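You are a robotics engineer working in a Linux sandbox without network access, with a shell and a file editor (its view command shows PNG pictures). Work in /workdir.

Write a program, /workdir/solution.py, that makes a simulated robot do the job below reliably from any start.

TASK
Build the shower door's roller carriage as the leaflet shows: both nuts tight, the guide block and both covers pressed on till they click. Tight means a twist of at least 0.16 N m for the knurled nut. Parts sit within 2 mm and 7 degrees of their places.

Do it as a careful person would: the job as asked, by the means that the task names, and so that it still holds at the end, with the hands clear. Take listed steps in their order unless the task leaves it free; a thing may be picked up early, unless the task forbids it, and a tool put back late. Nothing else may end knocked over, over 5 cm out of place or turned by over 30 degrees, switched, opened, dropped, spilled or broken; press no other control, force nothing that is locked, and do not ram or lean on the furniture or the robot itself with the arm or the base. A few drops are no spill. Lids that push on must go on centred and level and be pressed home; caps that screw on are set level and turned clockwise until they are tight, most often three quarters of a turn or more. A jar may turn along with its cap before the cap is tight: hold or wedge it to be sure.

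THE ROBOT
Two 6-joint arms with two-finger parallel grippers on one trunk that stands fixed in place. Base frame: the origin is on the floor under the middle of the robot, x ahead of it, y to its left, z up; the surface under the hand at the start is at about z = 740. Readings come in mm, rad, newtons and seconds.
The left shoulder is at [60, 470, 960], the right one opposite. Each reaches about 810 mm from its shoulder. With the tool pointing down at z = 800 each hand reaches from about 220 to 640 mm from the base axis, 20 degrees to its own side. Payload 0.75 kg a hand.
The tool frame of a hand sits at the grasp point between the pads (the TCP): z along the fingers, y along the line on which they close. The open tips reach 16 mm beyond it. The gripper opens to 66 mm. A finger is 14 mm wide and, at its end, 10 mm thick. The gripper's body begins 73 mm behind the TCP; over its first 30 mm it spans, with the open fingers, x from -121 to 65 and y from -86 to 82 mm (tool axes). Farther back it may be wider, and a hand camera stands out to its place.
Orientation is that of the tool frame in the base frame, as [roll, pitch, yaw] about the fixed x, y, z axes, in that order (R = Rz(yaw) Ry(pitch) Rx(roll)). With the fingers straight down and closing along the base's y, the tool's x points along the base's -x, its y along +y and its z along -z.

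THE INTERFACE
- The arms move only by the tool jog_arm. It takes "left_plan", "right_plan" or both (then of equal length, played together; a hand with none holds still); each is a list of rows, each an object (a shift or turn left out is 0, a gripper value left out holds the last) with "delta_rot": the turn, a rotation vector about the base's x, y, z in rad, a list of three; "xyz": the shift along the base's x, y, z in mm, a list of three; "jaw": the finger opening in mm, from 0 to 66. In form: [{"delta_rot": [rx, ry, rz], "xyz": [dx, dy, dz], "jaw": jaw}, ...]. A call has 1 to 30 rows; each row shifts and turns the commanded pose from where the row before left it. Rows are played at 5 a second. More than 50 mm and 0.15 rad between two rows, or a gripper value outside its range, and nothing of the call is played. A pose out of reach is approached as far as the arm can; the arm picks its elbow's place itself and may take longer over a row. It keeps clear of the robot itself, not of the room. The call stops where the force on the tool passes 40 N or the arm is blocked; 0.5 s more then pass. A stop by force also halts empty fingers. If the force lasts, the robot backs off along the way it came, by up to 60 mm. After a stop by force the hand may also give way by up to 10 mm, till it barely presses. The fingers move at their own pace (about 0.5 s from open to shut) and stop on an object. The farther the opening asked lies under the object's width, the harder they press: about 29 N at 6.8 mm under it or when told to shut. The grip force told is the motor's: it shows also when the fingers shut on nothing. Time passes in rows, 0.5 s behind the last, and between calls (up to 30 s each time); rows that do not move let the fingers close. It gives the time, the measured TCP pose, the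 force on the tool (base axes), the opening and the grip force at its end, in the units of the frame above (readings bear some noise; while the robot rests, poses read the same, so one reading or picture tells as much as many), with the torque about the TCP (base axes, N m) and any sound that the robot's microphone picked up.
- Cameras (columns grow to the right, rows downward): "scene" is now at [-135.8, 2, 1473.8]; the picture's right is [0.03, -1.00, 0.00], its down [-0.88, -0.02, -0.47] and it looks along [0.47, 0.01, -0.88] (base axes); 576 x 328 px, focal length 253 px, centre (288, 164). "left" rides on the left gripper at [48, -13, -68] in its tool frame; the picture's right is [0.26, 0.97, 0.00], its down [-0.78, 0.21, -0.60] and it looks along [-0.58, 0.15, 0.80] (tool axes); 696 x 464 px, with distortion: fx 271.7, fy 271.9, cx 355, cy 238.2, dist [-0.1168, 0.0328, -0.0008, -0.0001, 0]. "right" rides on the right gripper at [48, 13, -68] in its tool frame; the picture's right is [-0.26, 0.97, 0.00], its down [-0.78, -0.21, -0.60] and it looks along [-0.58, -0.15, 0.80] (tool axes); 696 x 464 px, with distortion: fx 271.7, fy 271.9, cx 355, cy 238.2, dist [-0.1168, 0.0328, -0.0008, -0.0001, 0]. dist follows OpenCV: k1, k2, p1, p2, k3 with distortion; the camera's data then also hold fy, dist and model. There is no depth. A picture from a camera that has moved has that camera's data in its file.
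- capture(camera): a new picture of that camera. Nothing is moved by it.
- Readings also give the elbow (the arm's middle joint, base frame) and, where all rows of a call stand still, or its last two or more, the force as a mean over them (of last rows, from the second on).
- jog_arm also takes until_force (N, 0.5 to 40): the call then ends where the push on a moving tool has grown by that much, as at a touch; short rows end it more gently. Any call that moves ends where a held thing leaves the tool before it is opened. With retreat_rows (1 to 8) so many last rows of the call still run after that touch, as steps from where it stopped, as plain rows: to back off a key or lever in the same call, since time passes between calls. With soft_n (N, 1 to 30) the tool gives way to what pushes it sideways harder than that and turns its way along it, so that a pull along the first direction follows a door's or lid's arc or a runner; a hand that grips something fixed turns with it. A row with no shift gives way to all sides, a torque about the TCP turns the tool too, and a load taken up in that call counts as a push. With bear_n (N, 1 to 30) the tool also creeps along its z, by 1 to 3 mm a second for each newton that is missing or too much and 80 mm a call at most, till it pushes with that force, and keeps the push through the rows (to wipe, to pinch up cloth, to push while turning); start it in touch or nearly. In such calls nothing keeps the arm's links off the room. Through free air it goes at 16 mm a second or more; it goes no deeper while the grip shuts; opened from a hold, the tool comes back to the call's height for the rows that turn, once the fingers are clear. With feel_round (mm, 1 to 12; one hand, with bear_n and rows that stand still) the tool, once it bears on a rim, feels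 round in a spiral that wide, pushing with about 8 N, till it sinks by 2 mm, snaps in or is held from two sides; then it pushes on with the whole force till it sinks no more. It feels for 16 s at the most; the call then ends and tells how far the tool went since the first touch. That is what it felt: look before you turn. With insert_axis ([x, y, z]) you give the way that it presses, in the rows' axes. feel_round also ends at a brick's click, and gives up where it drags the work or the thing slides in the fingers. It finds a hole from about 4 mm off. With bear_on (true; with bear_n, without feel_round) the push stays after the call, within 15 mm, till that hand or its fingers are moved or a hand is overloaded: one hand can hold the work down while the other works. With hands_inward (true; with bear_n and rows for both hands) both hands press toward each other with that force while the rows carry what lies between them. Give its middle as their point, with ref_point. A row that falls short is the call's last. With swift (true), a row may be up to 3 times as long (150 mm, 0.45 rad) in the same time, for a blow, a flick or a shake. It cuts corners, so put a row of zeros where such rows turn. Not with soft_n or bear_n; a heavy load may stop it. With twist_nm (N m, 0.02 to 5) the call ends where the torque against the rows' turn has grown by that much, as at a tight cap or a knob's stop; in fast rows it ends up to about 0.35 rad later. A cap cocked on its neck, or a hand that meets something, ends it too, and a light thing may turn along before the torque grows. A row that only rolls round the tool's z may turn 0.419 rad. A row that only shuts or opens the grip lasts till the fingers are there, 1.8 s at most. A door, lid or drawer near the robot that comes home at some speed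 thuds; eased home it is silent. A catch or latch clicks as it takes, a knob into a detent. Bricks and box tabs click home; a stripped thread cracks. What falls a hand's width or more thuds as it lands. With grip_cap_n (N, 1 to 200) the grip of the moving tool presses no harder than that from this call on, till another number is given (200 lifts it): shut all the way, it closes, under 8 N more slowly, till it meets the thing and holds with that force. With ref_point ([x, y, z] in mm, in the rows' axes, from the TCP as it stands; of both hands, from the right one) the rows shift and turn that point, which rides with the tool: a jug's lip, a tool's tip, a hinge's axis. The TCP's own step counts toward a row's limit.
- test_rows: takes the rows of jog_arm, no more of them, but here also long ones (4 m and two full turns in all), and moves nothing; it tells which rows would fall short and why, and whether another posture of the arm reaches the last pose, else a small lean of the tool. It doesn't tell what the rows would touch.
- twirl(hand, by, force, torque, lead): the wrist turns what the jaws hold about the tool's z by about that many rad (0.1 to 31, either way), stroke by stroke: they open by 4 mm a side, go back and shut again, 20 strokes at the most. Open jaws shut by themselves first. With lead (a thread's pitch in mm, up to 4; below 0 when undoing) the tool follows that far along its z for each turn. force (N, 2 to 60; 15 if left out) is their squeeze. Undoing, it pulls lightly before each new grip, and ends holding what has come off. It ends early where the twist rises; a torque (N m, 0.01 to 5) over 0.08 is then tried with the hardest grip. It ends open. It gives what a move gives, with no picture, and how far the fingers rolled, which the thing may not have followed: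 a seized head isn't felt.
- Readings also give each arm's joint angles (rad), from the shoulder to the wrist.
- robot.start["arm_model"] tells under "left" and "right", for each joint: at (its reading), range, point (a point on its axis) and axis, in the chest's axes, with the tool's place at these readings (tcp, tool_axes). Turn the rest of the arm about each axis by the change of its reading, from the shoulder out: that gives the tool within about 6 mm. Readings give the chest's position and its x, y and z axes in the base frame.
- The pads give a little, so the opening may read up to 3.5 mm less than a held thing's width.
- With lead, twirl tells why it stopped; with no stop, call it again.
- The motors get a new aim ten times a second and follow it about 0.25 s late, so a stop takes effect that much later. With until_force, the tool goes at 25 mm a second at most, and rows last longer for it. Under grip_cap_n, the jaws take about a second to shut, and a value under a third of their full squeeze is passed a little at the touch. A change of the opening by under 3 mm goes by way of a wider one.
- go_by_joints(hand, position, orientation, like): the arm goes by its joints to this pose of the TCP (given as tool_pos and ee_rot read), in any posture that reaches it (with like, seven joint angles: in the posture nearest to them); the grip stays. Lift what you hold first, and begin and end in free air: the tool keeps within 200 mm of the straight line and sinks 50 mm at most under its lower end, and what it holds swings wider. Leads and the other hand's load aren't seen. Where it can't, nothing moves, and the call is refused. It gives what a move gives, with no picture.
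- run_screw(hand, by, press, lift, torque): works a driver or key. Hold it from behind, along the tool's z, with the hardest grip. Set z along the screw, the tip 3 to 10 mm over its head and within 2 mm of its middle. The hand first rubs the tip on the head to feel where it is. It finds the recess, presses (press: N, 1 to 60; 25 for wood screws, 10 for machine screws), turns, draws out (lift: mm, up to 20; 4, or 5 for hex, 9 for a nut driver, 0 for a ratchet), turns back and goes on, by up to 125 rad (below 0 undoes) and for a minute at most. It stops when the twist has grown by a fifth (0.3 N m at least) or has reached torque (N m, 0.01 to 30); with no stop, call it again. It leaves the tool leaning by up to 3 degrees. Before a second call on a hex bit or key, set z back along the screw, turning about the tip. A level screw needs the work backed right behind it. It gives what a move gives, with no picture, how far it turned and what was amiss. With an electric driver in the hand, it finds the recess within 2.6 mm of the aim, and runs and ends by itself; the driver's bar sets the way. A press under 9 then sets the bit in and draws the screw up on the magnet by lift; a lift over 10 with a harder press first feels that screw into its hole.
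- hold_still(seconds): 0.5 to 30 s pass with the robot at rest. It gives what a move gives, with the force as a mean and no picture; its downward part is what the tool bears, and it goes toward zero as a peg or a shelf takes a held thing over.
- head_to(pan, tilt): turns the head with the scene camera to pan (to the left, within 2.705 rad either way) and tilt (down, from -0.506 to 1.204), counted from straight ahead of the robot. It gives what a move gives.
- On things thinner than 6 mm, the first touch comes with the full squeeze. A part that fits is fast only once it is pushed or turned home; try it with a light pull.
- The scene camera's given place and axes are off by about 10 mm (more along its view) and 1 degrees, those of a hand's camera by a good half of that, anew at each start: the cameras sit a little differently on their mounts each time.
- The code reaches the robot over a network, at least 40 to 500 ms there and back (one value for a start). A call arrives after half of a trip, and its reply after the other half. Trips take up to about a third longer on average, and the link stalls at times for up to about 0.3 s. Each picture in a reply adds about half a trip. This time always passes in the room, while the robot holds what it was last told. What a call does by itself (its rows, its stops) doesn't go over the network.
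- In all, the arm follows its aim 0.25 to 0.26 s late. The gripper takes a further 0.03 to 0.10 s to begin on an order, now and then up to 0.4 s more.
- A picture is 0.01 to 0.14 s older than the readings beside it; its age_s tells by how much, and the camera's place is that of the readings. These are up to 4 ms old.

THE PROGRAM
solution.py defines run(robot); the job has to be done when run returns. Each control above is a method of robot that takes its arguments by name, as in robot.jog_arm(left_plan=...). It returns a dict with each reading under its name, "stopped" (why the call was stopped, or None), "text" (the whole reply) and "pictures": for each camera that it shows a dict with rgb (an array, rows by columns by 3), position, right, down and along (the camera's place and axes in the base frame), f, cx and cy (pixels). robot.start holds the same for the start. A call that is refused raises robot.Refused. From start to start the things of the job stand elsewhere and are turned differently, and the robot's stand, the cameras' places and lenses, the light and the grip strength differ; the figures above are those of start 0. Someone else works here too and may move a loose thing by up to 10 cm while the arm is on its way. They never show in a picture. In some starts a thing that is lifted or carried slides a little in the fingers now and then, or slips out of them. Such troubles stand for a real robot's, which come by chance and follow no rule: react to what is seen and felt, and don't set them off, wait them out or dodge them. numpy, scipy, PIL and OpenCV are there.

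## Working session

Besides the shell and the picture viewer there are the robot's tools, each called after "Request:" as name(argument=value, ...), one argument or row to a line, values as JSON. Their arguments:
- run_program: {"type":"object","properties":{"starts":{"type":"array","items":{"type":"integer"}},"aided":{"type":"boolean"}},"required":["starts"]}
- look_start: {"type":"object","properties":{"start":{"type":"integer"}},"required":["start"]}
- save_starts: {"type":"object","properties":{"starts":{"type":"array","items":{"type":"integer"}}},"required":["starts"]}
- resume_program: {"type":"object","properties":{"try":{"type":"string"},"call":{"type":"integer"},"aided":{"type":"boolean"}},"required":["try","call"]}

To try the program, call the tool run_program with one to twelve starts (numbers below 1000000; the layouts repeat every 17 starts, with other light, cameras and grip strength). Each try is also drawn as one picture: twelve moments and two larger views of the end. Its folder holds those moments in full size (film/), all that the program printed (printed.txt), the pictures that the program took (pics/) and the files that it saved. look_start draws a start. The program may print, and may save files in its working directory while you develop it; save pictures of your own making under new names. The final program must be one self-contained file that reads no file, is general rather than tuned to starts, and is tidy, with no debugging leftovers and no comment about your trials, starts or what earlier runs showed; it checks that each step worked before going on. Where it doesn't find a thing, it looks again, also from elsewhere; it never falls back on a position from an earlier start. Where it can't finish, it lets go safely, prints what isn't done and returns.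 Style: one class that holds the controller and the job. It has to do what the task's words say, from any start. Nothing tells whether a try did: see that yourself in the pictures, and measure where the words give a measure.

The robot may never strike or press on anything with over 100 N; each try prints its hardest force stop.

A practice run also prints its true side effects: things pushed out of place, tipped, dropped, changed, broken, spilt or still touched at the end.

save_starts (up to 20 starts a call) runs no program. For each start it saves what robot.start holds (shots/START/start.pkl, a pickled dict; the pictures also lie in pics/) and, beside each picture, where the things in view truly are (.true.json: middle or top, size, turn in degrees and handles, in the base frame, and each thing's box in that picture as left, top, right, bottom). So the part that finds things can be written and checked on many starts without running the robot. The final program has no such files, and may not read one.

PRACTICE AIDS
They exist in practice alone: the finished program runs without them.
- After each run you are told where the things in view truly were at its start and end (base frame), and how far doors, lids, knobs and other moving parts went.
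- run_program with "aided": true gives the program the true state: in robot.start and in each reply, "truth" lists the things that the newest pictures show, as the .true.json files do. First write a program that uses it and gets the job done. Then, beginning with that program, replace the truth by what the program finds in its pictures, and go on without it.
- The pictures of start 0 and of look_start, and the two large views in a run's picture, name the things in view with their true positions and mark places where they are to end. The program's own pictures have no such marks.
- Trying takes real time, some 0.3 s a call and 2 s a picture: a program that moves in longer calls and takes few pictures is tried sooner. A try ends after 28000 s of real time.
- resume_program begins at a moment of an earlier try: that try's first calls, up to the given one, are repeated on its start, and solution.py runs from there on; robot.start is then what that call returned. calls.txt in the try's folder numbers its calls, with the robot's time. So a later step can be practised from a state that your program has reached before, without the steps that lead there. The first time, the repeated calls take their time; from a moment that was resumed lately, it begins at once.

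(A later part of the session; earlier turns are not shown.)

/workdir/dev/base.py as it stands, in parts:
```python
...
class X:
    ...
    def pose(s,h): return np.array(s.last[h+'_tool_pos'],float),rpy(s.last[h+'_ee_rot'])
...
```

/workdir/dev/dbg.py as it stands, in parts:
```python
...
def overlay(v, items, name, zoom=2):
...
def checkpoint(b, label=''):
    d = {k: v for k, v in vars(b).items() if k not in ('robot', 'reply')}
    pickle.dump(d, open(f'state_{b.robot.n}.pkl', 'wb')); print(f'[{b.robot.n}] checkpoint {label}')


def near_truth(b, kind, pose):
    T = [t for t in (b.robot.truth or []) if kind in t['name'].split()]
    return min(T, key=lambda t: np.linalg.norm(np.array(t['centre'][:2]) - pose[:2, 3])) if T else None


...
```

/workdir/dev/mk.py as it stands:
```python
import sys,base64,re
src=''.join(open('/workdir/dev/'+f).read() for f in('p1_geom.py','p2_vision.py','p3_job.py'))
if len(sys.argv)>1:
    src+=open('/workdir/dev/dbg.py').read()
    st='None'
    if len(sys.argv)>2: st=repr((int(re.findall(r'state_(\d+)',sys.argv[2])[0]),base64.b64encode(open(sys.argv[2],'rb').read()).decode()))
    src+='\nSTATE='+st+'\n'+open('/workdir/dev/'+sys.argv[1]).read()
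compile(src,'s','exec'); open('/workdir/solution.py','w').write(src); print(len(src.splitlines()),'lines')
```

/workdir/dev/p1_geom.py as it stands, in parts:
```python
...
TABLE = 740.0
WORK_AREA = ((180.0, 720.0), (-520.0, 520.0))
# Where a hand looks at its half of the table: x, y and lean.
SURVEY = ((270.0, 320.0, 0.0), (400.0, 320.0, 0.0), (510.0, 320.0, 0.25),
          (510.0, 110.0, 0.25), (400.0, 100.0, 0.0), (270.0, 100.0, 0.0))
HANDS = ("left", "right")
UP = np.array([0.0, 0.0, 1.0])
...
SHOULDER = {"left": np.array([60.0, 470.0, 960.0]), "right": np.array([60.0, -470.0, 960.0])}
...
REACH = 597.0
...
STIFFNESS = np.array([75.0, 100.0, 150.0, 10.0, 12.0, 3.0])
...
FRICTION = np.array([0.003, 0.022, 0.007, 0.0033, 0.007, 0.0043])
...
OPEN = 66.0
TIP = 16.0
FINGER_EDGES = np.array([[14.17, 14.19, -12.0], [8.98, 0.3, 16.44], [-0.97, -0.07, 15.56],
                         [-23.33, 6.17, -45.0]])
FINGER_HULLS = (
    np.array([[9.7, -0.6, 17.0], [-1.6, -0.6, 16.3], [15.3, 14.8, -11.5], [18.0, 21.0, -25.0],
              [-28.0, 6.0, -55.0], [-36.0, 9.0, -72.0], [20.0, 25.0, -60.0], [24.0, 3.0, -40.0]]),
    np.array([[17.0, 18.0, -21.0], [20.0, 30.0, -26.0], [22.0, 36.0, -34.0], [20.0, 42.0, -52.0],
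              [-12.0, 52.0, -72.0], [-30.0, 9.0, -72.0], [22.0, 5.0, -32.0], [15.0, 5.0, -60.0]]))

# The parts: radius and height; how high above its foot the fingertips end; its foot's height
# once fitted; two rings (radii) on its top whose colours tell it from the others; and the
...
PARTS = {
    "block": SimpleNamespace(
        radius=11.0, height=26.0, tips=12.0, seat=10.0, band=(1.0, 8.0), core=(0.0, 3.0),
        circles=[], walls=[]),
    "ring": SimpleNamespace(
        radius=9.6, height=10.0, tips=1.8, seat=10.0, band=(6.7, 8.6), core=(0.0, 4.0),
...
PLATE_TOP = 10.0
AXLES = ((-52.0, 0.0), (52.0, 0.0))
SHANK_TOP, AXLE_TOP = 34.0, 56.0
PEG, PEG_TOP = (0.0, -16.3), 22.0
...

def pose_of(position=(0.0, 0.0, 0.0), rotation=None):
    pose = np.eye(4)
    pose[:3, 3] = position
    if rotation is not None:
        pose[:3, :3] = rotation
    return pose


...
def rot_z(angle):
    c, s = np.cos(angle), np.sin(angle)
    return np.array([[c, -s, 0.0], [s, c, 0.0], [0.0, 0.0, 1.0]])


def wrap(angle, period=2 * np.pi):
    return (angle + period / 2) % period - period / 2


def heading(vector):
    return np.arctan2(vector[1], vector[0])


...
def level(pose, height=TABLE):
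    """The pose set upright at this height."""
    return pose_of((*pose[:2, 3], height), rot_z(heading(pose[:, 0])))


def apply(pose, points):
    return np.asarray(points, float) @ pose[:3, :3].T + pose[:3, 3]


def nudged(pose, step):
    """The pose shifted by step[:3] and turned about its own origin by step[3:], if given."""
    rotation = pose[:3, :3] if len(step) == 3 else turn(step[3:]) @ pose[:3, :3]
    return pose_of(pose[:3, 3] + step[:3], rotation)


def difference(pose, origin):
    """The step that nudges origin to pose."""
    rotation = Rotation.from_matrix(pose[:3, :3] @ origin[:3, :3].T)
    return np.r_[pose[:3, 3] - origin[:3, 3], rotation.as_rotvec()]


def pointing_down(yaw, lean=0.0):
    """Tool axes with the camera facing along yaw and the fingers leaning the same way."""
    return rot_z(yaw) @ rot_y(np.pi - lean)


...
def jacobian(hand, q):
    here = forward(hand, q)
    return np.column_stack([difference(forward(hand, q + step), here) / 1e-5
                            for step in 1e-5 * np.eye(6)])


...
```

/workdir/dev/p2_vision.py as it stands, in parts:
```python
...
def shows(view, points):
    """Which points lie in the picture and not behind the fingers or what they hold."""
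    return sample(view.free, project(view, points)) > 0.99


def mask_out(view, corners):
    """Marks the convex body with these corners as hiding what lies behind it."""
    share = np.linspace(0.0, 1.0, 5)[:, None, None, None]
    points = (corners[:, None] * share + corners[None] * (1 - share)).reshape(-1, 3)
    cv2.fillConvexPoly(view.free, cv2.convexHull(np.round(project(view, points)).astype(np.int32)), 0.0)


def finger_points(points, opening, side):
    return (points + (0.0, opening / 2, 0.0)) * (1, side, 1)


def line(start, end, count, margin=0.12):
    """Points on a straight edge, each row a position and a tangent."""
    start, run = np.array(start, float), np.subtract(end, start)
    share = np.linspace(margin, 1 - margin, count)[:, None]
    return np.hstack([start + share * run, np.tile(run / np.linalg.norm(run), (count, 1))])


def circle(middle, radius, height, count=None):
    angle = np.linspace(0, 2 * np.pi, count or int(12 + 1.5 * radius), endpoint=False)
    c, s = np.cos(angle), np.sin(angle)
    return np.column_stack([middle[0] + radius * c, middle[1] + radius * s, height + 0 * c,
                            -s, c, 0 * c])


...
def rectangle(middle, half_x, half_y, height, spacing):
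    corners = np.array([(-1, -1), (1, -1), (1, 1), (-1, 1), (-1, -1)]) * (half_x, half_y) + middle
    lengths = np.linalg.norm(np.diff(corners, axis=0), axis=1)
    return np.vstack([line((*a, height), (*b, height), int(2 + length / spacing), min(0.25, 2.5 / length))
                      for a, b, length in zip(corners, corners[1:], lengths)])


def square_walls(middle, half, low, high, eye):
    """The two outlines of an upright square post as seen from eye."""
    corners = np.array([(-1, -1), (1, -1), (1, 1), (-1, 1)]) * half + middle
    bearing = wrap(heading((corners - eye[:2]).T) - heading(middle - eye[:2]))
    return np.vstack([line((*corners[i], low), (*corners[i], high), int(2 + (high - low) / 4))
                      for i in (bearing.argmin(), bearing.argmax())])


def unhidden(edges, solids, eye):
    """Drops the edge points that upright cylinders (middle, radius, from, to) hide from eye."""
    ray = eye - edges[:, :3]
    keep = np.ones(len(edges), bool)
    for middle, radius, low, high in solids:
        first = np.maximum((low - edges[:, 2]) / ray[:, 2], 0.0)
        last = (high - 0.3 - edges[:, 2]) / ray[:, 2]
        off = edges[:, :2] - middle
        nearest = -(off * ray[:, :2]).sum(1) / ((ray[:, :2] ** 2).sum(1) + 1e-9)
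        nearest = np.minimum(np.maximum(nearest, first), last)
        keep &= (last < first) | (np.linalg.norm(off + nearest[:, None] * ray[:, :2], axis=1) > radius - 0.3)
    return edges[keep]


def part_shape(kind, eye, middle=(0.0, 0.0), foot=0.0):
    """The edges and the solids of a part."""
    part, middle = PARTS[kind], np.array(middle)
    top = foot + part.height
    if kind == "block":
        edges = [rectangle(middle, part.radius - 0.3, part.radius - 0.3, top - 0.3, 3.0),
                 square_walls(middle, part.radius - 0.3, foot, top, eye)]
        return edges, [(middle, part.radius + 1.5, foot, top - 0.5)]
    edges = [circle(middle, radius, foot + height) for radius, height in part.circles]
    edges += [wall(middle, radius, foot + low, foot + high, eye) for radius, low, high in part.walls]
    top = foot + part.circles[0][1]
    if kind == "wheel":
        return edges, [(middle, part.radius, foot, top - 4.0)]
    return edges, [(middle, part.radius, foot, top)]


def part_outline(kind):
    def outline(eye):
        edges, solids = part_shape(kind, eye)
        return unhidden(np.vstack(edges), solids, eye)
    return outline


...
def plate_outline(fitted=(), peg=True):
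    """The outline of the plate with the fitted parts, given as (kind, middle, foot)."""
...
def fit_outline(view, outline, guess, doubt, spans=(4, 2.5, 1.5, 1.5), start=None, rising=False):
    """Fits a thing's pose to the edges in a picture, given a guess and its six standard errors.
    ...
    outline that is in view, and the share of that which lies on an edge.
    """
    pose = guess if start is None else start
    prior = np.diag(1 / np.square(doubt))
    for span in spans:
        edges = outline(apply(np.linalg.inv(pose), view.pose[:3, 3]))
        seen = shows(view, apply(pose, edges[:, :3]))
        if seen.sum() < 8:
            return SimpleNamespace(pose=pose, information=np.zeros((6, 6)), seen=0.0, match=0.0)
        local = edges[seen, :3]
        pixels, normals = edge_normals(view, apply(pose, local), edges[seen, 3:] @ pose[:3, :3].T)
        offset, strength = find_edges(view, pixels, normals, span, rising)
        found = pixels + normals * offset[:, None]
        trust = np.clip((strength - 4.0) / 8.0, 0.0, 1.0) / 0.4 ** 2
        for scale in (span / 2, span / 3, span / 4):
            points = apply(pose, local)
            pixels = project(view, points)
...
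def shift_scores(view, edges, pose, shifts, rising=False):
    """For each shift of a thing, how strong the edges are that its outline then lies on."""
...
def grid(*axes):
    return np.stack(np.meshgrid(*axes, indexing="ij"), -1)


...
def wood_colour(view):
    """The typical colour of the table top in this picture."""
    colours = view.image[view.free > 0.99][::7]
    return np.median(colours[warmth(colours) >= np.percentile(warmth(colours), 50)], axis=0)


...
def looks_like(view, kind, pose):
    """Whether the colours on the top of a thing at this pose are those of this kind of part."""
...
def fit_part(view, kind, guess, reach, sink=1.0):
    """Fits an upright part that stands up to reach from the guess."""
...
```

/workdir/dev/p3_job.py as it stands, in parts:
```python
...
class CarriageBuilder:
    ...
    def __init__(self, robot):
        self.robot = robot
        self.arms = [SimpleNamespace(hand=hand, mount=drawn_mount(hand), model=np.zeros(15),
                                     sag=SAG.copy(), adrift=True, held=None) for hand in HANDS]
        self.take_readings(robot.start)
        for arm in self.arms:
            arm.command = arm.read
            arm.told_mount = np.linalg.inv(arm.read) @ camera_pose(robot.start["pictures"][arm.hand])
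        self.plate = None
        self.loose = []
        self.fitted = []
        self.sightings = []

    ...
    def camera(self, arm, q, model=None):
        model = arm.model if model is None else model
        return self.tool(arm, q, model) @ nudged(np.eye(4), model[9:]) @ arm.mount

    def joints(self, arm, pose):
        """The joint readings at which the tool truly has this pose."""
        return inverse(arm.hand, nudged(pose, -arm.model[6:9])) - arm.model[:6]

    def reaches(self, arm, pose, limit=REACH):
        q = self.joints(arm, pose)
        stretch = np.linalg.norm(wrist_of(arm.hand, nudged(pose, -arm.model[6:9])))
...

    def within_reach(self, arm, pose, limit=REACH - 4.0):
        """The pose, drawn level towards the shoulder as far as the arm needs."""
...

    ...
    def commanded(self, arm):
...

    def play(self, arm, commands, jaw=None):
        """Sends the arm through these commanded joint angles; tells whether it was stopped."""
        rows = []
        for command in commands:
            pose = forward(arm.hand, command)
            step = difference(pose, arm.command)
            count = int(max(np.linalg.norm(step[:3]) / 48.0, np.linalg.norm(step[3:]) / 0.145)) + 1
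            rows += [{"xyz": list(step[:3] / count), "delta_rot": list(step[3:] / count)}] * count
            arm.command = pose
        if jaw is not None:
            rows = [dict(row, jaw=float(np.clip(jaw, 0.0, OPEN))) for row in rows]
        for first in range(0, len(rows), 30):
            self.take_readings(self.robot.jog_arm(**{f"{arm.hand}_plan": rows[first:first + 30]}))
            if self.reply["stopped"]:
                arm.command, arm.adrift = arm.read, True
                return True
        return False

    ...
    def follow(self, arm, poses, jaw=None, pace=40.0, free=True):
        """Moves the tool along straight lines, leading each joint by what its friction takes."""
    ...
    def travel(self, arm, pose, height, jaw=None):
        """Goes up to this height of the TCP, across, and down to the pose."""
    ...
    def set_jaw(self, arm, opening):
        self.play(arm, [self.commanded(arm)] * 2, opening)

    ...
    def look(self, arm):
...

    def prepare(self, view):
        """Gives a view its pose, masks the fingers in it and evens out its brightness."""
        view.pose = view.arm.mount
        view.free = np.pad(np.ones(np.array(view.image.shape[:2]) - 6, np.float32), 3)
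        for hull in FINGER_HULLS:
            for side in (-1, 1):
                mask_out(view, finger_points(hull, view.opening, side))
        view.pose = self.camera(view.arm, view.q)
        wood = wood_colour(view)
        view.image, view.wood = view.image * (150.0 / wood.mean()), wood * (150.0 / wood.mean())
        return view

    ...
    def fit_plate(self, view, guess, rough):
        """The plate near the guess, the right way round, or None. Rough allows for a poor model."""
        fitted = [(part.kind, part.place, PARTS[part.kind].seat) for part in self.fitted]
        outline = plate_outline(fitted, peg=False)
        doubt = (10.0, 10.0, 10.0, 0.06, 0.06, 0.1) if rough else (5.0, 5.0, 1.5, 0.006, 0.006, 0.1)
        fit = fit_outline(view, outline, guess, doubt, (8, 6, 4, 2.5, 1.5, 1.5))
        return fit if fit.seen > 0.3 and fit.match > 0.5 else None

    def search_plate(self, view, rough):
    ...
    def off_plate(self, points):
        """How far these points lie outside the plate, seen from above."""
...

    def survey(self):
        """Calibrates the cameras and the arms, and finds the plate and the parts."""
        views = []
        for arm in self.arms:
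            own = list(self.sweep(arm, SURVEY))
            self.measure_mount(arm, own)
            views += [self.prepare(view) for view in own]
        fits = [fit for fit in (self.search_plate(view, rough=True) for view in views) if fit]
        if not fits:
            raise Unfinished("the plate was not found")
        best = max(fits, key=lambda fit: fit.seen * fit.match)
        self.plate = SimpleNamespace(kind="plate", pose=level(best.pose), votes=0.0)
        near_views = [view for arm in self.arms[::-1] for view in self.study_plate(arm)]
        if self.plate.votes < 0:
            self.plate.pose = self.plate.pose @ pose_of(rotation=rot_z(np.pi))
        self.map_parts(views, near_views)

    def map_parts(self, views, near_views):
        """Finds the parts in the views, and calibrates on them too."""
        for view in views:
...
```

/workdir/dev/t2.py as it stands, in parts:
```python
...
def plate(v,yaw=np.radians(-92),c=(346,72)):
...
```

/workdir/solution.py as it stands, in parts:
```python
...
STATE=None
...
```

```bash
cd /workdir/dev; export OMP_NUM_THREADS=1 OPENBLAS_NUM_THREADS=1
python3 - <<'E'
s=open('p1_geom.py').read()
s=s.replace('''# The parts: radius and height;''','''BODY = np.array([(x, y, z) for x, wide, z in ((-28.0, 86.0, -73.0), (28.0, 86.0, -73.0), (55.0, 30.0, -58.0),
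                                              (85.0, 30.0, -70.0), (120.0, 25.0, -90.0))
                 for y in np.linspace(-wide, wide, 7)])

# The parts: radius and height;''')
s=s.replace('''TIP = 16.0
''','''TIP = 16.0
PAD_MIDDLE = 3.0
''')
open('p1_geom.py','w').write(s)
s=open('p2_vision.py').read()
s=s.replace('''def line(start''','''def hand_points(opening):
    """Points all over the fingers and the hand's body, in the tool frame."""
    share = np.linspace(0.0, 0.5, 4)[:, None, None, None]
    finger = np.vstack([(hull[:, None] * share + hull[None] * (1 - share)).reshape(-1, 3)
                        for hull in FINGER_HULLS + (FINGER_END,)])
    finger = np.unique(finger.round(), axis=0)
    return np.vstack([finger_points(finger, opening, -1), finger_points(finger, opening, 1), BODY])


def line(start''')
open('p2_vision.py','w').write(s)
s=open('p1_geom.py').read()
s=s.replace('''BODY = np''','''FINGER_END = np.array([(x, y, z) for x in (-5.0, 10.0) for y, z in ((0.0, 16.0), (8.0, 16.0), (13.0, -5.0))])
BODY = np''')
open('p1_geom.py','w').write(s)
s=open('p3_job.py').read()
s=s.replace('''    def play(self, arm, commands, jaw=None):
        """Sends the arm through these commanded joint angles; tells whether it was stopped."""
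        rows = []
        for command in commands:''','''    def play(self, arm, commands, jaw=None, rest=3):
        """Sends the arm through these commanded joint angles and lets it rest for some rows.

        Tells whether it was stopped on the way.
        """
        rows = []
        for command in commands + commands[-1:] * rest:''')
s=s.replace("self.play(arm, [self.commanded(arm)] * 2, opening)","self.play(arm, [self.commanded(arm)], opening, rest=2)")
s=s.replace('''        view.pose = self.camera(view.arm, view.q)
        wood = wood_colour(view)''','''        view.pose = self.camera(view.arm, view.q)
        wood = wood_colour(view)''')
s+='''
    # ------------------------------------------------------------ planning

    def on_plate(self, place, height):
        return self.plate.pose @ pose_of((*place, height))

    def obstacles(self, ignore=None):
        """What stands on the table, as rows of x, y, radius and top height."""
        posts = [(place, 5.0, AXLE_TOP) for place in AXLES] + [(PEG, 6.0, PEG_TOP)]
        posts += [(part.place, extent(part.kind), PARTS[part.kind].seat + PARTS[part.kind].height)
                  for part in self.fitted]
        rows = [(*self.on_plate(place, 0.0)[:2, 3], radius, top) for place, radius, top in posts
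                if place != ignore]
        rows += [(*part.pose[:2, 3], extent(part.kind), PARTS[part.kind].height)
                 for part in self.loose if part is not ignore and part.evidence > 0.35]
        return np.array(rows)

    def clearance(self, points, obstacles):
        """The least gap between these points and the table, the plate or the obstacles."""
        height = points[:, 2] - TABLE
        beside = np.linalg.norm(points[:, None, :2] - obstacles[:, :2], axis=-1) - obstacles[:, 2]
        return min(np.maximum(beside, height[:, None] - obstacles[:, 3]).min(),
                   np.maximum(self.off_plate(points), height - PLATE_TOP + 6.0).min())

    def gap_for(self, kind):
        """How far the fingers open to go round a part."""
        return min(OPEN, 2 * PARTS[kind].radius + 16.0)

    def grasp_pose(self, kind, pose, yaw, lean):
        """The tool's pose when it holds a part that stands at this pose."""
        axes = pointing_down(yaw, lean)
        tips = PARTS[kind].tips + 5.0 * abs(np.sin(lean))
        across = 1.0 if kind == "nut" else PAD_MIDDLE
        return pose_of(pose[:3, 3] + tips * UP - axes @ (across, 0.0, TIP), axes)

    def best_grasp(self, arm, kind, pose, lean, ignore, tool_at=None):
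        """The yaw at which the hand best gets at a part standing at this pose, or None.

        tool_at gives the tool's pose for a yaw, if it is not that of a plain grasp.
        """
        outward = self.outward(arm, pose)
        yaws = (heading(pose[:, 0]) + np.arange(4) * np.pi / 2 if kind == "block"
                else outward + np.arange(-12, 12) * np.pi / 12)
        points, obstacles, options = hand_points(self.gap_for(kind)), self.obstacles(ignore), []
        for yaw in yaws:
            tool = tool_at(yaw) if tool_at else self.grasp_pose(kind, pose, yaw, lean)
            if self.reaches(arm, tool, REACH - 3.0):
                gap = self.clearance(apply(tool, points), obstacles)
                score = min(gap, 5.0) + 0.3 * min(gap, 14.0) - 0.8 * abs(wrap(yaw - outward))
                options.append(SimpleNamespace(arm=arm, yaw=yaw, lean=lean, gap=gap, score=score))
        return max(options, key=lambda option: option.score, default=None)

    def plan_relay(self, part, takers):
        """How to move a part to a free spot that one of the takers reaches upright."""
        obstacles, radius = self.obstacles(part), extent(part.kind)
        spots = grid(np.arange(self.front, 530.0, 12.0), np.arange(-300.0, 301.0, 12.0), [TABLE]).reshape(-1, 3)
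        room = np.minimum((np.linalg.norm(spots[:, None, :2] - obstacles[:, :2], axis=-1)
                           - obstacles[:, 2]).min(1), self.off_plate(spots)) - radius
        out = {arm.hand: np.linalg.norm(spots[:, :2] - SHOULDER[arm.hand][:2], axis=1) for arm in self.arms}
        spare = REACH - 15.0 - np.min([out[arm.hand] for arm in takers], axis=0)
        plans = []
        for arm in self.arms:
            for lean in LEANS:
                grasp = self.best_grasp(arm, part.kind, part.pose, lean, part)
                usable = ((room > 15.0) & (spare > 0.0)
                          & (out[arm.hand] < REACH - 12.0 + 185.0 * abs(np.sin(lean))))
                if grasp is None or not usable.any():
                    continue
                merit = (0.2 * np.minimum(room, 45.0) + 0.05 * np.minimum(spare, 30.0)
                         - 0.008 * np.linalg.norm(spots - part.pose[:3, 3], axis=1))
                for index in sorted(np.flatnonzero(usable), key=lambda i: -merit[i])[:3]:
                    yaw = self.outward(arm, pose_of(spots[index])) + (2.5 if lean < 0 else 0.0)
                    spot = pose_of(spots[index], rot_z(yaw))
                    put = self.best_grasp(arm, part.kind, spot, lean, part)
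                    if put:
                        score = min(grasp.score, put.score) + merit[index] - 8.0 * abs(lean)
                        plans.append(SimpleNamespace(grasp=grasp, spot=spot, score=score))
        return max(plans, key=lambda plan: plan.score, default=None)

    # ------------------------------------------------------------ picking up and putting down

    def spot_part(self, view, part, reach):
        """Measures a loose part near its known place; tells whether it is there."""
        fit = fit_part(view, part.kind, part.pose, reach, sink=0.7)
        if fit.seen < 0.45 or fit.match < 0.45 or not looks_like(view, part.kind, fit.pose):
            return False
        part.pose = level(fit.pose, fit.pose[2, 3])
        return True

    def pick(self, part, grasp):
        """Takes a loose part and lifts it; tells whether the hand holds it."""
        arm, kind = grasp.arm, part.kind

        def tool_at(height):
            yaw = grasp.yaw
            if kind == "block":
                yaw += wrap(heading(part.pose[:, 0]) - yaw, np.pi / 2)
            return nudged(self.grasp_pose(kind, part.pose, yaw, grasp.lean), height * UP)

        above = PARTS[kind].height - PARTS[kind].tips
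        self.travel(arm, self.within_reach(arm, tool_at(above + 24.0)), CRUISE, OPEN)
        if not self.spot_part(self.look(arm), part, 8.8):
            part.evidence = 0.0
            return False
        self.follow(arm, [tool_at(above + 5.0)], self.gap_for(kind), pace=12.0)
        self.settle(arm, tool_at(above + 5.0), 1.5, 3.0, tries=3)
        self.follow(arm, [tool_at(0.5)], pace=6.0)
        there = self.spot_part(self.look(arm), part, 3.2)
        if there:
            self.settle(arm, tool_at(0.0), 0.9, 0.8)
            self.set_jaw(arm, 2 * PARTS[kind].radius - 10.0)
            arm.held = SimpleNamespace(kind=kind, pose=np.linalg.inv(self.tool(arm)) @ part.pose)
        if not there or not self.holds(arm):
            self.let_go(arm, kind)
            return False
        self.loose = [other for other in self.loose if other is not part]
        self.follow(arm, [self.within_reach(arm, tool_at(30.0))], pace=12.0)
        return self.holds(arm)

    def holds(self, arm):
        return arm.held is not None and -5.0 < arm.opening - 2 * PARTS[arm.held.kind].radius < 2.5

    def let_go(self, arm, kind, rise=40.0):
        """Opens the fingers and lifts them clear."""
        arm.held = None
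        self.set_jaw(arm, self.gap_for(kind))
        self.follow(arm, [self.within_reach(arm, nudged(self.tool(arm), rise * UP), REACH)], pace=12.0)

    def measure_held(self, view):
        """Measures how the part sits in the fingers and masks it in the view; tells whether it shows."""
        held, tool = view.arm.held, self.tool(view.arm, view.q)
        local = SimpleNamespace(**{**vars(view), "pose": np.linalg.inv(tool) @ view.pose})
        outline, guess = part_outline(held.kind), held.pose.copy()
        guess[1, 3] = 0.0
        steps = np.arange(-4.0, 4.1, 0.5)
        shifts = grid(steps, [-0.5, 0.0, 0.5], steps).reshape(-1, 3)
        scores = shift_scores(local, outline(apply(np.linalg.inv(guess), local.pose[:3, 3])), guess, shifts)
        start = nudged(guess, shifts[np.argmax(scores * (1 - 0.01 * np.linalg.norm(shifts, axis=1)))])
        doubt = (2.0, 0.5, 1.5, 0.005, 0.02, 0.02)
        fit = fit_outline(local, outline, guess, doubt, (4, 3, 2, 2), start)
        if fit.match > 0.4:
            held.pose = fit.pose
        rims = [circle((0, 0), extent(held.kind) + 1.5, z, 12)[:, :3] for z in (-1.0, PARTS[held.kind].height)]
        mask_out(view, apply(tool @ held.pose, np.vstack(rims)))
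        return fit.match > 0.4

    def carrying(self, arm, pose, yaw):
        """The tool's pose, turned to about this yaw, that puts the held part at this pose."""
        grip = np.linalg.inv(arm.held.pose)
        spin = yaw + np.pi / 2 - heading((pose @ grip)[:, 1])
        if arm.held.kind == "block":
            spin -= wrap(spin, np.pi / 2)
        return pose @ pose_of(rotation=rot_z(spin)) @ grip

    def carry(self, arm, tool):
        """Carries the held part to this tool pose, just high enough to clear what lies between."""
        here = self.tool(arm)
        hang = here[2, 3] - (here @ arm.held.pose)[2, 3]
        way = np.linspace(here[:3, 3], tool[:3, 3], 40)
        height = AXLE_TOP if self.off_plate(way).min() < 50.0 else PARTS["block"].height
        self.travel(arm, tool, TABLE + height + 12.0 + hang)
        return self.holds(arm)

    def relay(self, part, plan):
        """Moves a part to the planned spot; tells whether it is now there."""
        arm, kind, lean = plan.grasp.arm, part.kind, plan.grasp.lean
        if not self.pick(part, plan.grasp):
            return False
        put = self.best_grasp(arm, kind, plan.spot, lean, None)

        def tool_at(height):
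            return self.carrying(arm, nudged(plan.spot, height * UP), put.yaw)

        if not self.carry(arm, self.within_reach(arm, tool_at(30.0))):
            return False
        self.measure_held(self.look(arm))
        self.follow(arm, [tool_at(5.0)], pace=12.0)
        self.settle(arm, tool_at(5.0), 2.0, 2.0, tries=2)
        self.follow(arm, [tool_at(-1.5)], pace=4.0, free=False)
        part.pose = level(self.tool(arm) @ arm.held.pose)
        self.loose.append(part)
        self.let_go(arm, kind)
        return True

    # ------------------------------------------------------------ fitting

    def find_place(self, arm, place, yaw, height):
        """Looks past the held part at the plate; gives the pose of the place on it, or None."""
        kind = arm.held.kind
        ahead = rot_z(yaw)[:, 0] * (22.0 + 0.7 * PARTS[kind].radius)
        tool = self.carrying(arm, nudged(self.on_plate(place, height), ahead), yaw)
        if not self.carry(arm, self.within_reach(arm, tool)):
            return None
        view = self.look(arm)
        self.measure_held(view)
        fit = self.fit_plate(view, self.plate.pose, rough=False)
        if fit is None:
            return None
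        self.plate.pose = level(fit.pose)
        return level(fit.pose @ pose_of((*place, 0.0)), (fit.pose @ (*place, 0.0, 1.0))[2])

    def foot_height(self, arm, target):
        return (self.tool(arm) @ arm.held.pose)[2, 3] - target[2, 3]

    def pushing(self, arm, tool, force):
        """The command at which the tool at this pose pushes down with this force."""
        q = self.joints(arm, tool)
        torque = jacobian(arm.hand, q)[2] * -1e-3
        return q + arm.sag + np.clip(torque / 0.05, -1, 1) * FRICTION + force * torque / STIFFNESS
'''
s=s.replace('''        self.map_parts(views, near_views)
''','''        self.map_parts(views, near_views)
        self.front = min(part.pose[0, 3] for part in self.loose + [self.plate]
                         if part is self.plate or part.evidence > 0.5) + 10.0
''')
s=s.replace('''        self.plate = None
''','''        self.plate = None
        self.front = None
''')
open('p3_job.py','w').write(s)
s=open('p1_geom.py').read()
s=s.replace('''HANDS = (''','''CRUISE = 830.0
LEANS = (0.0, 0.12, 0.24, 0.36, 0.48, -0.24, -0.36, -0.48, -0.6, -0.72)
HANDS = (''')
s=s.replace('''def pose_of(''','''def extent(kind):
    """The radius of the circle round a part."""
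    return PARTS[kind].radius * (np.sqrt(2) if kind == "block" else 1.0)


def pose_of(''')
open('p1_geom.py','w').write(s)
E
cat > dbgc.py <<'E'
class Dbg(CarriageBuilder):
    def say(s,*a): print(f'[{s.robot.n}]',*a)
    def spot_part(s,view,part,reach):
        old=part.pose; ok=super().spot_part(view,part,reach); f=fit_part(view,part.kind,old,reach,.7)
        s.say('spot',part.kind,ok,'m%.2f s%.2f'%(f.match,f.seen),(part.pose-old)[:3,3],'z %.1f'%(part.pose[2,3]-740),'in tool',(np.linalg.inv(s.tool(view.arm,view.q))@part.pose)[:3,3])
        overlay(view,[(part_outline(part.kind),f.pose,(0,0,255))],f'v{s.robot.n}_spot'); return ok
    def measure_held(s,view):
        free=view.free.copy(); old=view.arm.held.pose; ok=super().measure_held(view); h=view.arm.held
        s.say('held',h.kind,ok,h.pose[:3,3],difference(h.pose,old)*[1,1,1,57,57,57],'w',view.arm.opening)
        overlay(SimpleNamespace(**{**vars(view),'free':free}),[(part_outline(h.kind),s.tool(view.arm,view.q)@h.pose,(0,0,255))],f'v{s.robot.n}_held'); return ok
    def fit_plate(s,view,guess,rough):
        f=super().fit_plate(view,guess,rough)
        if not rough:
            s.say('plate',None if f is None else ('m%.2f s%.2f'%(f.match,f.seen),difference(f.pose,guess)*[1,1,1,57,57,57]))
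            overlay(view,[(plate_outline([(p.kind,p.place,PARTS[p.kind].seat) for p in s.fitted]),f.pose if f else guess,(0,0,255))],f'v{s.robot.n}_plate')
        return f
    def settle(s,arm,pose,*a,**k):
        n=s.robot.n; e0=difference(s.tool(arm),pose)[:3]; ok=super().settle(arm,pose,*a,**k)
        s.say('settle',ok,s.robot.n-n,e0,'->',difference(s.tool(arm),pose)*[1,1,1,57,57,57]); return ok
    def rel(s,kind,place):
        "truth of the part nearest to the place, relative to the true plate"
        P=[t for t in s.robot.truth or [] if 'plate' in t['name']]; t=near_truth(s,kind,s.on_plate(place,0))
        if not P or not t: return None
        T=pose_of((*P[0]['centre'][:2],740),rot_z(np.radians(P[0]['yaw'])))
        return 'true %s foot %.0f tilt %s yaw %s plate %s %s'%(apply(np.linalg.inv(T),t['centre'])[:2]-place,t['foot_top_z'][0]-740,t['tilt'],t['yaw'],P[0]['centre'],P[0]['yaw'])
E
sed -i "s#src+='\\\\nSTATE='+st+'\\\\n'+open#src+='\\\\nSTATE='+st+'\\\\n'+open('/workdir/dev/dbgc.py').read()+open#" mk.py; cat mk.py | tail -3
cat > e3.py <<'E'
def main(b):
    if not STATE: b.survey(); checkpoint(b)
    print('miss',np.percentile([s.miss for s in b.sightings if s.thing.kind!='plate'],[50,90,100]))
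    for kind,place in (('block',PEG),('ring',AXLES[0]),('bearing',AXLES[0]),('wheel',AXLES[0])):
        P=PARTS[kind]; seat=b.on_plate(place,P.seat)
        takers=[a for a in b.arms if b.best_grasp(a,kind,seat,0.,place)]
        parts=[p for p in b.loose if p.kind==kind and p.evidence>.5]
        opts=[(p,g) for p in parts for g in [b.best_grasp(a,kind,p.pose,0.,p) for a in takers] if g]
        if not opts:
            p=parts[0]; plan=b.plan_relay(p,takers); b.say('relay',plan.grasp.arm.hand,plan.grasp.lean,plan.grasp.gap,plan.spot[:2,3]); b.say(b.relay(p,plan))
            opts=[(p,g) for g in [b.best_grasp(a,kind,p.pose,0.,p) for a in takers] if g]
        p,g=opts[0]; arm=g.arm; b.say('PICK',kind,arm.hand,'gap %.1f'%g.gap); ok=b.pick(p,g); b.say('picked',ok,arm.opening,b.reply[arm.hand+'_grip_force'])
        if not ok: return
        put=b.best_grasp(arm,kind,seat,0.,place); b.say('gap %.1f'%put.gap)
        target=b.find_place(arm,place,put.yaw,AXLE_TOP+12)
        at=lambda z:b.carrying(arm,nudged(target,z*UP),put.yaw)
        top=PEG_TOP if kind=='block' else AXLE_TOP
        b.follow(arm,[at(AXLE_TOP+10),at(top+4)],pace=12); b.settle(arm,at(top+4),.5,1.5); checkpoint(b,kind)
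        def st(l): b.say(l,'foot %.1f'%b.foot_height(arm,target),((b.tool(arm)@arm.held.pose)[:2,3]-target[:2,3]),'F',b.reply[arm.hand+'_contact_force'],'w',arm.opening,b.rel(kind,place))
        for z in sorted({top-6,max(P.seat+5,min(top-6,29)),P.seat+5,P.seat-4},reverse=True):
            b.follow(arm,[at(z)],pace=4,free=False); st('to %d'%z)
        for F in ((4,8,12,16,20,25) if kind=='block' else (5,)):
            b.play(arm,[b.pushing(arm,at(P.seat),F)]); st('push %d'%F)
        b.follow(arm,[b.tool(arm)],free=False); b.play(arm,[arm.q+arm.sag]); st('relaxed')
        b.let_go(arm,kind,70); b.fitted.append(SimpleNamespace(kind=kind,place=place)); b.fit_plate(b.look(arm),b.plate.pose,False); b.say(b.rel(kind,place)); checkpoint(b,'after '+kind)
E
python3 mk.py e3.py
```

```text
    if len(sys.argv)>2: st=repr((int(re.findall(r'state_(\d+)',sys.argv[2])[0]),base64.b64encode(open(sys.argv[2],'rb').read()).decode()))
    src+='\nSTATE='+st+'\n'+open('/workdir/dev/dbgc.py').read()+open('/workdir/dev/'+sys.argv[1]).read()
compile(src,'s','exec'); open('/workdir/solution.py','w').write(src); print(len(src.splitlines()),'lines')
1237 lines
```

Request:
run_program(
  starts=[0,10],
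  aided=true,
)

```text
start 0: the program ran to its end; ended at 164 s after 63 calls; force stops 0; side effects: dc stop is still touched; picture: runs/009_start0/film.png
truly, at the start (base frame, mm): carriage plate middle [364.0, -115.0, 768.0], turned 159.0 degrees; spacer ring middle [535.0, -78.0, 745.0], turned 0.0 degrees; ball bearing middle [339.0, 60.0, 747.0], turned 34.0 degrees; grooved wheel middle [456.0, 8.0, 749.0], turned 159.0 degrees; spacer ring middle [489.0, -223.0, 745.0], turned 118.0 degrees; ball bearing middle [504.0, -126.0, 747.0], turned -66.0 degrees; grooved wheel middle [379.0, -244.0, 749.0], turned 125.0 degrees; knurled nut middle [473.0, 81.0, 747.0], turned -146.0 degrees; axle cover middle [463.0, 230.0, 750.0], turned -49.0 degrees; knurled nut middle [449.0, -333.0, 747.0], turned -120.0 degrees; axle cover middle [476.0, 139.0, 750.0], turned 166.0 degrees; guide block middle [359.0, -394.0, 753.0], turned -46.0 degrees
truly, at the end (base frame, mm): carriage plate middle [364.0, -115.0, 768.0], turned 159.0 degrees; ball bearing middle [339.0, 60.0, 747.0], turned 34.0 degrees; grooved wheel middle [456.0, 8.0, 749.0], turned 159.0 degrees; spacer ring middle [489.0, -223.0, 745.0], turned 118.0 degrees; ball bearing middle [504.0, -126.0, 747.0], turned -66.0 degrees; grooved wheel middle [379.0, -244.0, 749.0], turned 125.0 degrees; knurled nut middle [473.0, 81.0, 747.0], turned -146.0 degrees; axle cover middle [463.0, 230.0, 750.0], turned -49.0 degrees; knurled nut middle [449.0, -333.0, 747.0], turned -120.0 degrees; axle cover middle [476.0, 139.0, 750.0], turned 166.0 degrees; guide block middle [396.0, -114.0, 816.0], turned -111.0 degrees; leaflet middle [761.0, 26.0, 873.0], turned -80.0 degrees
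[53] checkpoint 
miss [0.79 1.85 3.33]
[53] PICK block right gap 66.0
[56] spot block True m0.92 s1.00 [ 0.61  1.24 -1.56] z -1.6 in tool [ 0.38 -1.94 65.5 ]
[57] settle True 0 [-0.78 -0.1  -1.66] -> [-0.78 -0.1  -1.66 -0.1   0.45  0.33]
[59] spot block True m0.79 s1.00 [ 0.19  0.15 -0.26] z -1.8 in tool [ 1.65 -0.33 26.95]
[59] settle True 0 [-0.43 -0.55 -0.78] -> [-0.43 -0.55 -0.78 -0.    0.13  0.19]
[61] picked True 21.2 25.6
[61] gap 17.0
[63] held block True [ 1.94 -0.45 26.61] [-0.21 -0.9  -0.4  -0.11  0.73  0.07] w 21.2
[63] plate None
Traceback (most recent call last):
  File "solution.py", line 1181, in run
    main(b)
    ~~~~^^^
  File "solution.py", line 1230, in main
    b.follow(arm,[at(AXLE_TOP+10),at(top+4)],pace=12); b.settle(arm,at(top+4),.5,1.5); checkpoint(b,kind)
                  ~~^^^^^^^^^^^^^
  File "solution.py", line 1228, in <lambda>
    at=lambda z:b.carrying(arm,nudged(target,z*UP),put.yaw)
                               ~~~~~~^^^^^^^^^^^^^
  File "solution.py", line 143, in nudged
    rotation = pose[:3, :3] if len(step) == 3 else turn(step[3:]) @ pose[:3, :3]
               ~~~~^^^^^^^^
TypeError: 'NoneType' object is not subscriptable
calls 63 cpu 68

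start 10: the program ran to its end; ended at 180 s after 69 calls; force stops 0; side effects: dc stop is still touched; picture: runs/009_start10/film.png
truly, at the start (base frame, mm): carriage plate middle [256.0, 27.0, 768.0], turned -93.0 degrees; ball bearing middle [375.0, 271.0, 747.0], turned 97.0 degrees; grooved wheel middle [467.0, 292.0, 749.0], turned 96.0 degrees; spacer ring middle [380.0, -74.0, 745.0], turned 86.0 degrees; ball bearing middle [404.0, -128.0, 747.0], turned -154.0 degrees; grooved wheel middle [379.0, 130.0, 749.0], turned 27.0 degrees; knurled nut middle [467.0, -76.0, 747.0], turned 38.0 degrees; axle cover middle [449.0, -11.0, 750.0], turned 7.0 degrees; knurled nut middle [390.0, 17.0, 747.0], turned -147.0 degrees; axle cover middle [463.0, -212.0, 750.0], turned 82.0 degrees; guide block middle [277.0, -128.0, 753.0], turned -62.0 degrees; leaflet middle [669.0, -22.0, 873.0], turned -79.0 degrees
truly, at the end (base frame, mm): carriage plate middle [256.0, 27.0, 768.0], turned -93.0 degrees; spacer ring middle [181.0, 140.0, 745.0], turned -16.0 degrees; ball bearing middle [375.0, 271.0, 747.0], turned 97.0 degrees; grooved wheel middle [467.0, 292.0, 749.0], turned 96.0 degrees; spacer ring middle [380.0, -74.0, 745.0], turned 86.0 degrees; ball bearing middle [404.0, -128.0, 747.0], turned -154.0 degrees; grooved wheel middle [379.0, 130.0, 749.0], turned 27.0 degrees; axle cover middle [449.0, -11.0, 750.0], turned 7.0 degrees; knurled nut middle [390.0, 17.0, 747.0], turned -147.0 degrees; guide block middle [244.0, 55.0, 820.0], turned -4.0 degrees; leaflet middle [669.0, -22.0, 873.0], turned -79.0 degrees
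[53] checkpoint 
miss [0.82 1.37 2.13]
[53] PICK block right gap 36.0
[56] spot block True m0.81 s1.00 [ 0.08 -0.47 -0.4 ] z -0.4 in tool [ 2.13  3.41 63.1 ]
[58] settle True 1 [ 1.87  0.7  -0.56] -> [-0.95 -0.36 -0.95 -0.09  0.2  -0.39]
[60] spot block True m0.54 s1.00 [-0.05 -0.04 -0.26] z -0.7 in tool [ 1.7   0.24 26.12]
[65] settle True 5 [-1.2   0.06 -1.77] -> [ 0.52  0.24  0.13  0.14 -0.03  0.28]
[67] picked True 21.0 29.3
[67] gap 17.0
[69] held block True [ 0.75 -1.22 30.6 ] [-1.53 -1.66  2.57 -0.14 -1.99 -0.04] w 21.0
[69] plate None
Traceback (most recent call last):
  File "solution.py", line 1181, in run
    main(b)
    ~~~~^^^
  File "solution.py", line 1230, in main
    b.follow(arm,[at(AXLE_TOP+10),at(top+4)],pace=12); b.settle(arm,at(top+4),.5,1.5); checkpoint(b,kind)
                  ~~^^^^^^^^^^^^^
  File "solution.py", line 1228, in <lambda>
    at=lambda z:b.carrying(arm,nudged(target,z*UP),put.yaw)
                               ~~~~~~^^^^^^^^^^^^^
  File "solution.py", line 143, in nudged
    rotation = pose[:3, :3] if len(step) == 3 else turn(step[3:]) @ pose[:3, :3]
               ~~~~^^^^^^^^
TypeError: 'NoneType' object is not subscriptable
calls 69 cpu 67
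```

```bash
cd /workdir/runs; ls 009_start10; python3 -c "
import cv2,numpy as np
a=[cv2.imread(f) for f in ('009_start0/v63_plate.jpg','009_start0/v63_held.jpg','009_start10/v69_held.jpg','009_start10/v60_spot.jpg')]
a=[x[:700,250:1200] for x in a]
cv2.imwrite('/tmp/a.png',cv2.resize(np.vstack([np.hstack(a[:2]),np.hstack(a[2:])]),None,fx=.75,fy=.75,interpolation=cv2.INTER_AREA))"
```

```text
calls.txt
film
film.png
log.pkl
pics
printed.txt
solution.py
state_53.pkl
v56_spot.jpg
v60_spot.jpg
v69_held.jpg
v69_plate.jpg
```

View /tmp/a.png

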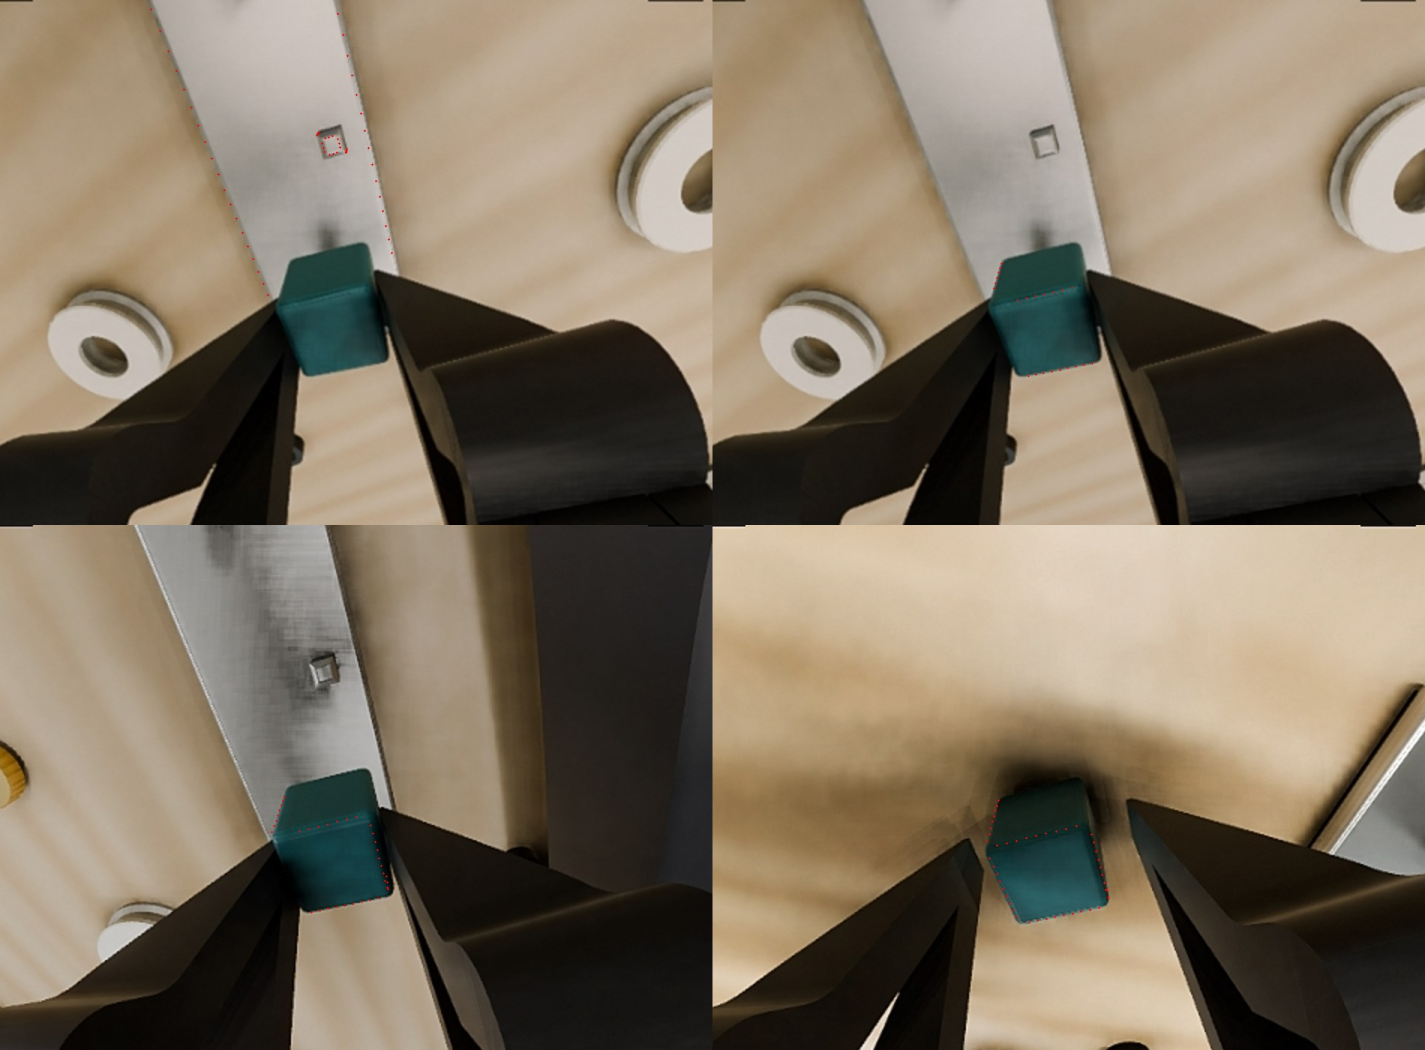

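```bash
cd /workdir/dev; export OMP_NUM_THREADS=1 OPENBLAS_NUM_THREADS=1
python3 - <<'E'
s=open('p2_vision.py').read()
a=s.index('def square_walls'); b=s.index('def unhidden')
s=s[:a]+'''def square_walls(middle, half, low, high, eye):
    """The two outlines of an upright square post as seen from eye, and its near foot."""
    corners = np.array([(-1, -1), (1, -1), (1, 1), (-1, 1)]) * half + middle
    bearing = wrap(heading((corners - eye[:2]).T) - heading(middle - eye[:2]))
    edges = [line((*corners[i], low), (*corners[i], high), int(2 + (high - low) / 4))
             for i in (bearing.argmin(), bearing.argmax())]
    edges += [line((*a, low), (*b, low), int(2 + half / 2)) for a, b in zip(corners, np.roll(corners, 1, 0))
              if (eye[:2] - (a + b) / 2) @ (a + b - 2 * middle) > 0]
    return np.vstack(edges)


'''+s[b:]
s=s.replace('''        edges = [rectangle(middle, part.radius - 0.3, part.radius - 0.3, top - 0.3, 3.0),
                 square_walls(middle, part.radius - 0.3, foot, top, eye)]
        return edges, [(middle, part.radius + 1.5, foot, top - 0.5)]''','''        edges = [rectangle(middle, part.radius - 0.3, part.radius - 0.3, top - 0.3, 3.0),
                 square_walls(middle, part.radius - 0.3, foot + 0.3, top, eye)]
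        return edges, [(middle, part.radius, foot, top - 0.5)]''')
s=s.replace("information=np.zeros((6, 6)), seen=0.0, match=0.0)","information=np.zeros((6, 6)), seen=0.0, match=0.0)")
open('p2_vision.py','w').write(s)
s=open('p1_geom.py').read()
s=s.replace("WORK_AREA = ((180.0,","WORK_AREA = ((110.0,")
s=s.replace("SURVEY = ((270.0, 320.0, 0.0), (400.0, 320.0, 0.0), (510.0, 320.0, 0.25),\n          (510.0, 110.0, 0.25), (400.0, 100.0, 0.0), (270.0, 100.0, 0.0))",
"SURVEY = ((280.0, 320.0, 0.0), (400.0, 320.0, 0.0), (510.0, 320.0, 0.25),\n          (510.0, 110.0, 0.25), (400.0, 100.0, 0.0), (290.0, 70.0, 0.0), (190.0, 150.0, 0.0))")
open('p1_geom.py','w').write(s)
s=open('p3_job.py').read()
s=s.replace('''        outline = plate_outline(fitted, peg=False)
        doubt = (10.0, 10.0, 10.0, 0.06, 0.06, 0.1) if rough else (5.0, 5.0, 1.5, 0.006, 0.006, 0.1)
        fit = fit_outline(view, outline, guess, doubt, (8, 6, 4, 2.5, 1.5, 1.5))
        return fit if fit.seen > 0.3 and fit.match > 0.5 else None
''','''        outline = plate_outline(fitted, peg=not rough and not fitted)
        doubt = (10.0, 10.0, 10.0, 0.06, 0.06, 0.1) if rough else (3.0, 3.0, 0.7, 0.003, 0.003, 0.05)
        fit = fit_outline(view, outline, guess, doubt, (8, 6, 4, 2.5, 2, 2))
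        return fit if fit.seen > (0.3 if rough else 0.12) and fit.match > 0.45 else None
''')
s=s.replace('''                score = min(gap, 5.0) + 0.3 * min(gap, 14.0) - 0.8 * abs(wrap(yaw - outward))
''','''                score = min(gap, 5.0) + 0.3 * min(gap, 14.0) - 0.8 * abs(wrap(yaw - outward))
                if pose[2, 3] > TABLE + 5.0:
                    score += 2.0 * abs(np.sin(yaw - heading(self.plate.pose[:, 0])))
''')
s=s.replace("ahead = rot_z(yaw)[:, 0] * (22.0 + 0.7 * PARTS[kind].radius)","ahead = rot_z(yaw)[:, 0] * (14.0 + 0.9 * PARTS[kind].radius)")
open('p3_job.py','w').write(s)
E
sed -i 's/put.yaw,AXLE_TOP+12)/put.yaw,AXLE_TOP+22)/' e3.py
python3 mk.py e3.py ../runs/009_start10/state_53.pkl
python3 - <<'E'
import cv2,numpy as np
a=[cv2.imread(f'../shots/{s}/pics/000_scene.png') for s in(10,15,4,6)]
cv2.imwrite('/tmp/a.png',np.vstack([np.hstack(a[:2]),np.hstack(a[2:])]))
E
```

```text
1242 lines
```

Request:
resume_program(
  try="009_start10",
  call=53,
  aided=true,
)

```text
start 10: the program crashed; ended at 119 s after 0 calls; force stops 0; side effects: none; picture: runs/010_start10/film.png
truly, at the start (base frame, mm): carriage plate middle [256.0, 27.0, 768.0], turned -93.0 degrees; ball bearing middle [375.0, 271.0, 747.0], turned 97.0 degrees; grooved wheel middle [467.0, 292.0, 749.0], turned 96.0 degrees; spacer ring middle [380.0, -74.0, 745.0], turned 86.0 degrees; ball bearing middle [404.0, -128.0, 747.0], turned -154.0 degrees; grooved wheel middle [379.0, 130.0, 749.0], turned 27.0 degrees; knurled nut middle [467.0, -76.0, 747.0], turned 38.0 degrees; axle cover middle [449.0, -11.0, 750.0], turned 7.0 degrees; knurled nut middle [390.0, 17.0, 747.0], turned -147.0 degrees; axle cover middle [463.0, -212.0,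 750.0], turned 82.0 degrees; guide block middle [277.0, -128.0, 753.0], turned -62.0 degrees; leaflet middle [669.0, -22.0, 873.0], turned -79.0 degrees
truly, at the end (base frame, mm): carriage plate middle [256.0, 27.0, 768.0], turned -93.0 degrees; spacer ring middle [181.0, 140.0, 745.0], turned -16.0 degrees; ball bearing middle [375.0, 271.0, 747.0], turned 97.0 degrees; grooved wheel middle [467.0, 292.0, 749.0], turned 96.0 degrees; spacer ring middle [380.0, -74.0, 745.0], turned 86.0 degrees; ball bearing middle [404.0, -128.0, 747.0], turned -154.0 degrees; grooved wheel middle [379.0, 130.0, 749.0], turned 27.0 degrees; knurled nut middle [467.0, -76.0, 747.0], turned 38.0 degrees; axle cover middle [449.0, -11.0, 750.0], turned 7.0 degrees; knurled nut middle [390.0, 17.0, 747.0], turned -147.0 degrees; axle cover middle [463.0, -212.0, 750.0], turned 82.0 degrees; guide block middle [277.0, -128.0, 753.0], turned -62.0 degrees; leaflet middle [669.0, -22.0, 873.0], turned -79.0 degrees
Traceback (most recent call last):
  File "solution.py", line 1181, in run
    spy = Spy(robot); b = Dbg(spy)
                          ~~~^^^^^
  File "solution.py", line 575, in __init__
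    arm.told_mount = np.linalg.inv(arm.read) @ camera_pose(robot.start["pictures"][arm.hand])
                                                           ~~~~~~~~~~~~~~~~~~~~~~~^^^^^^^^^^
KeyError: 'right'
```

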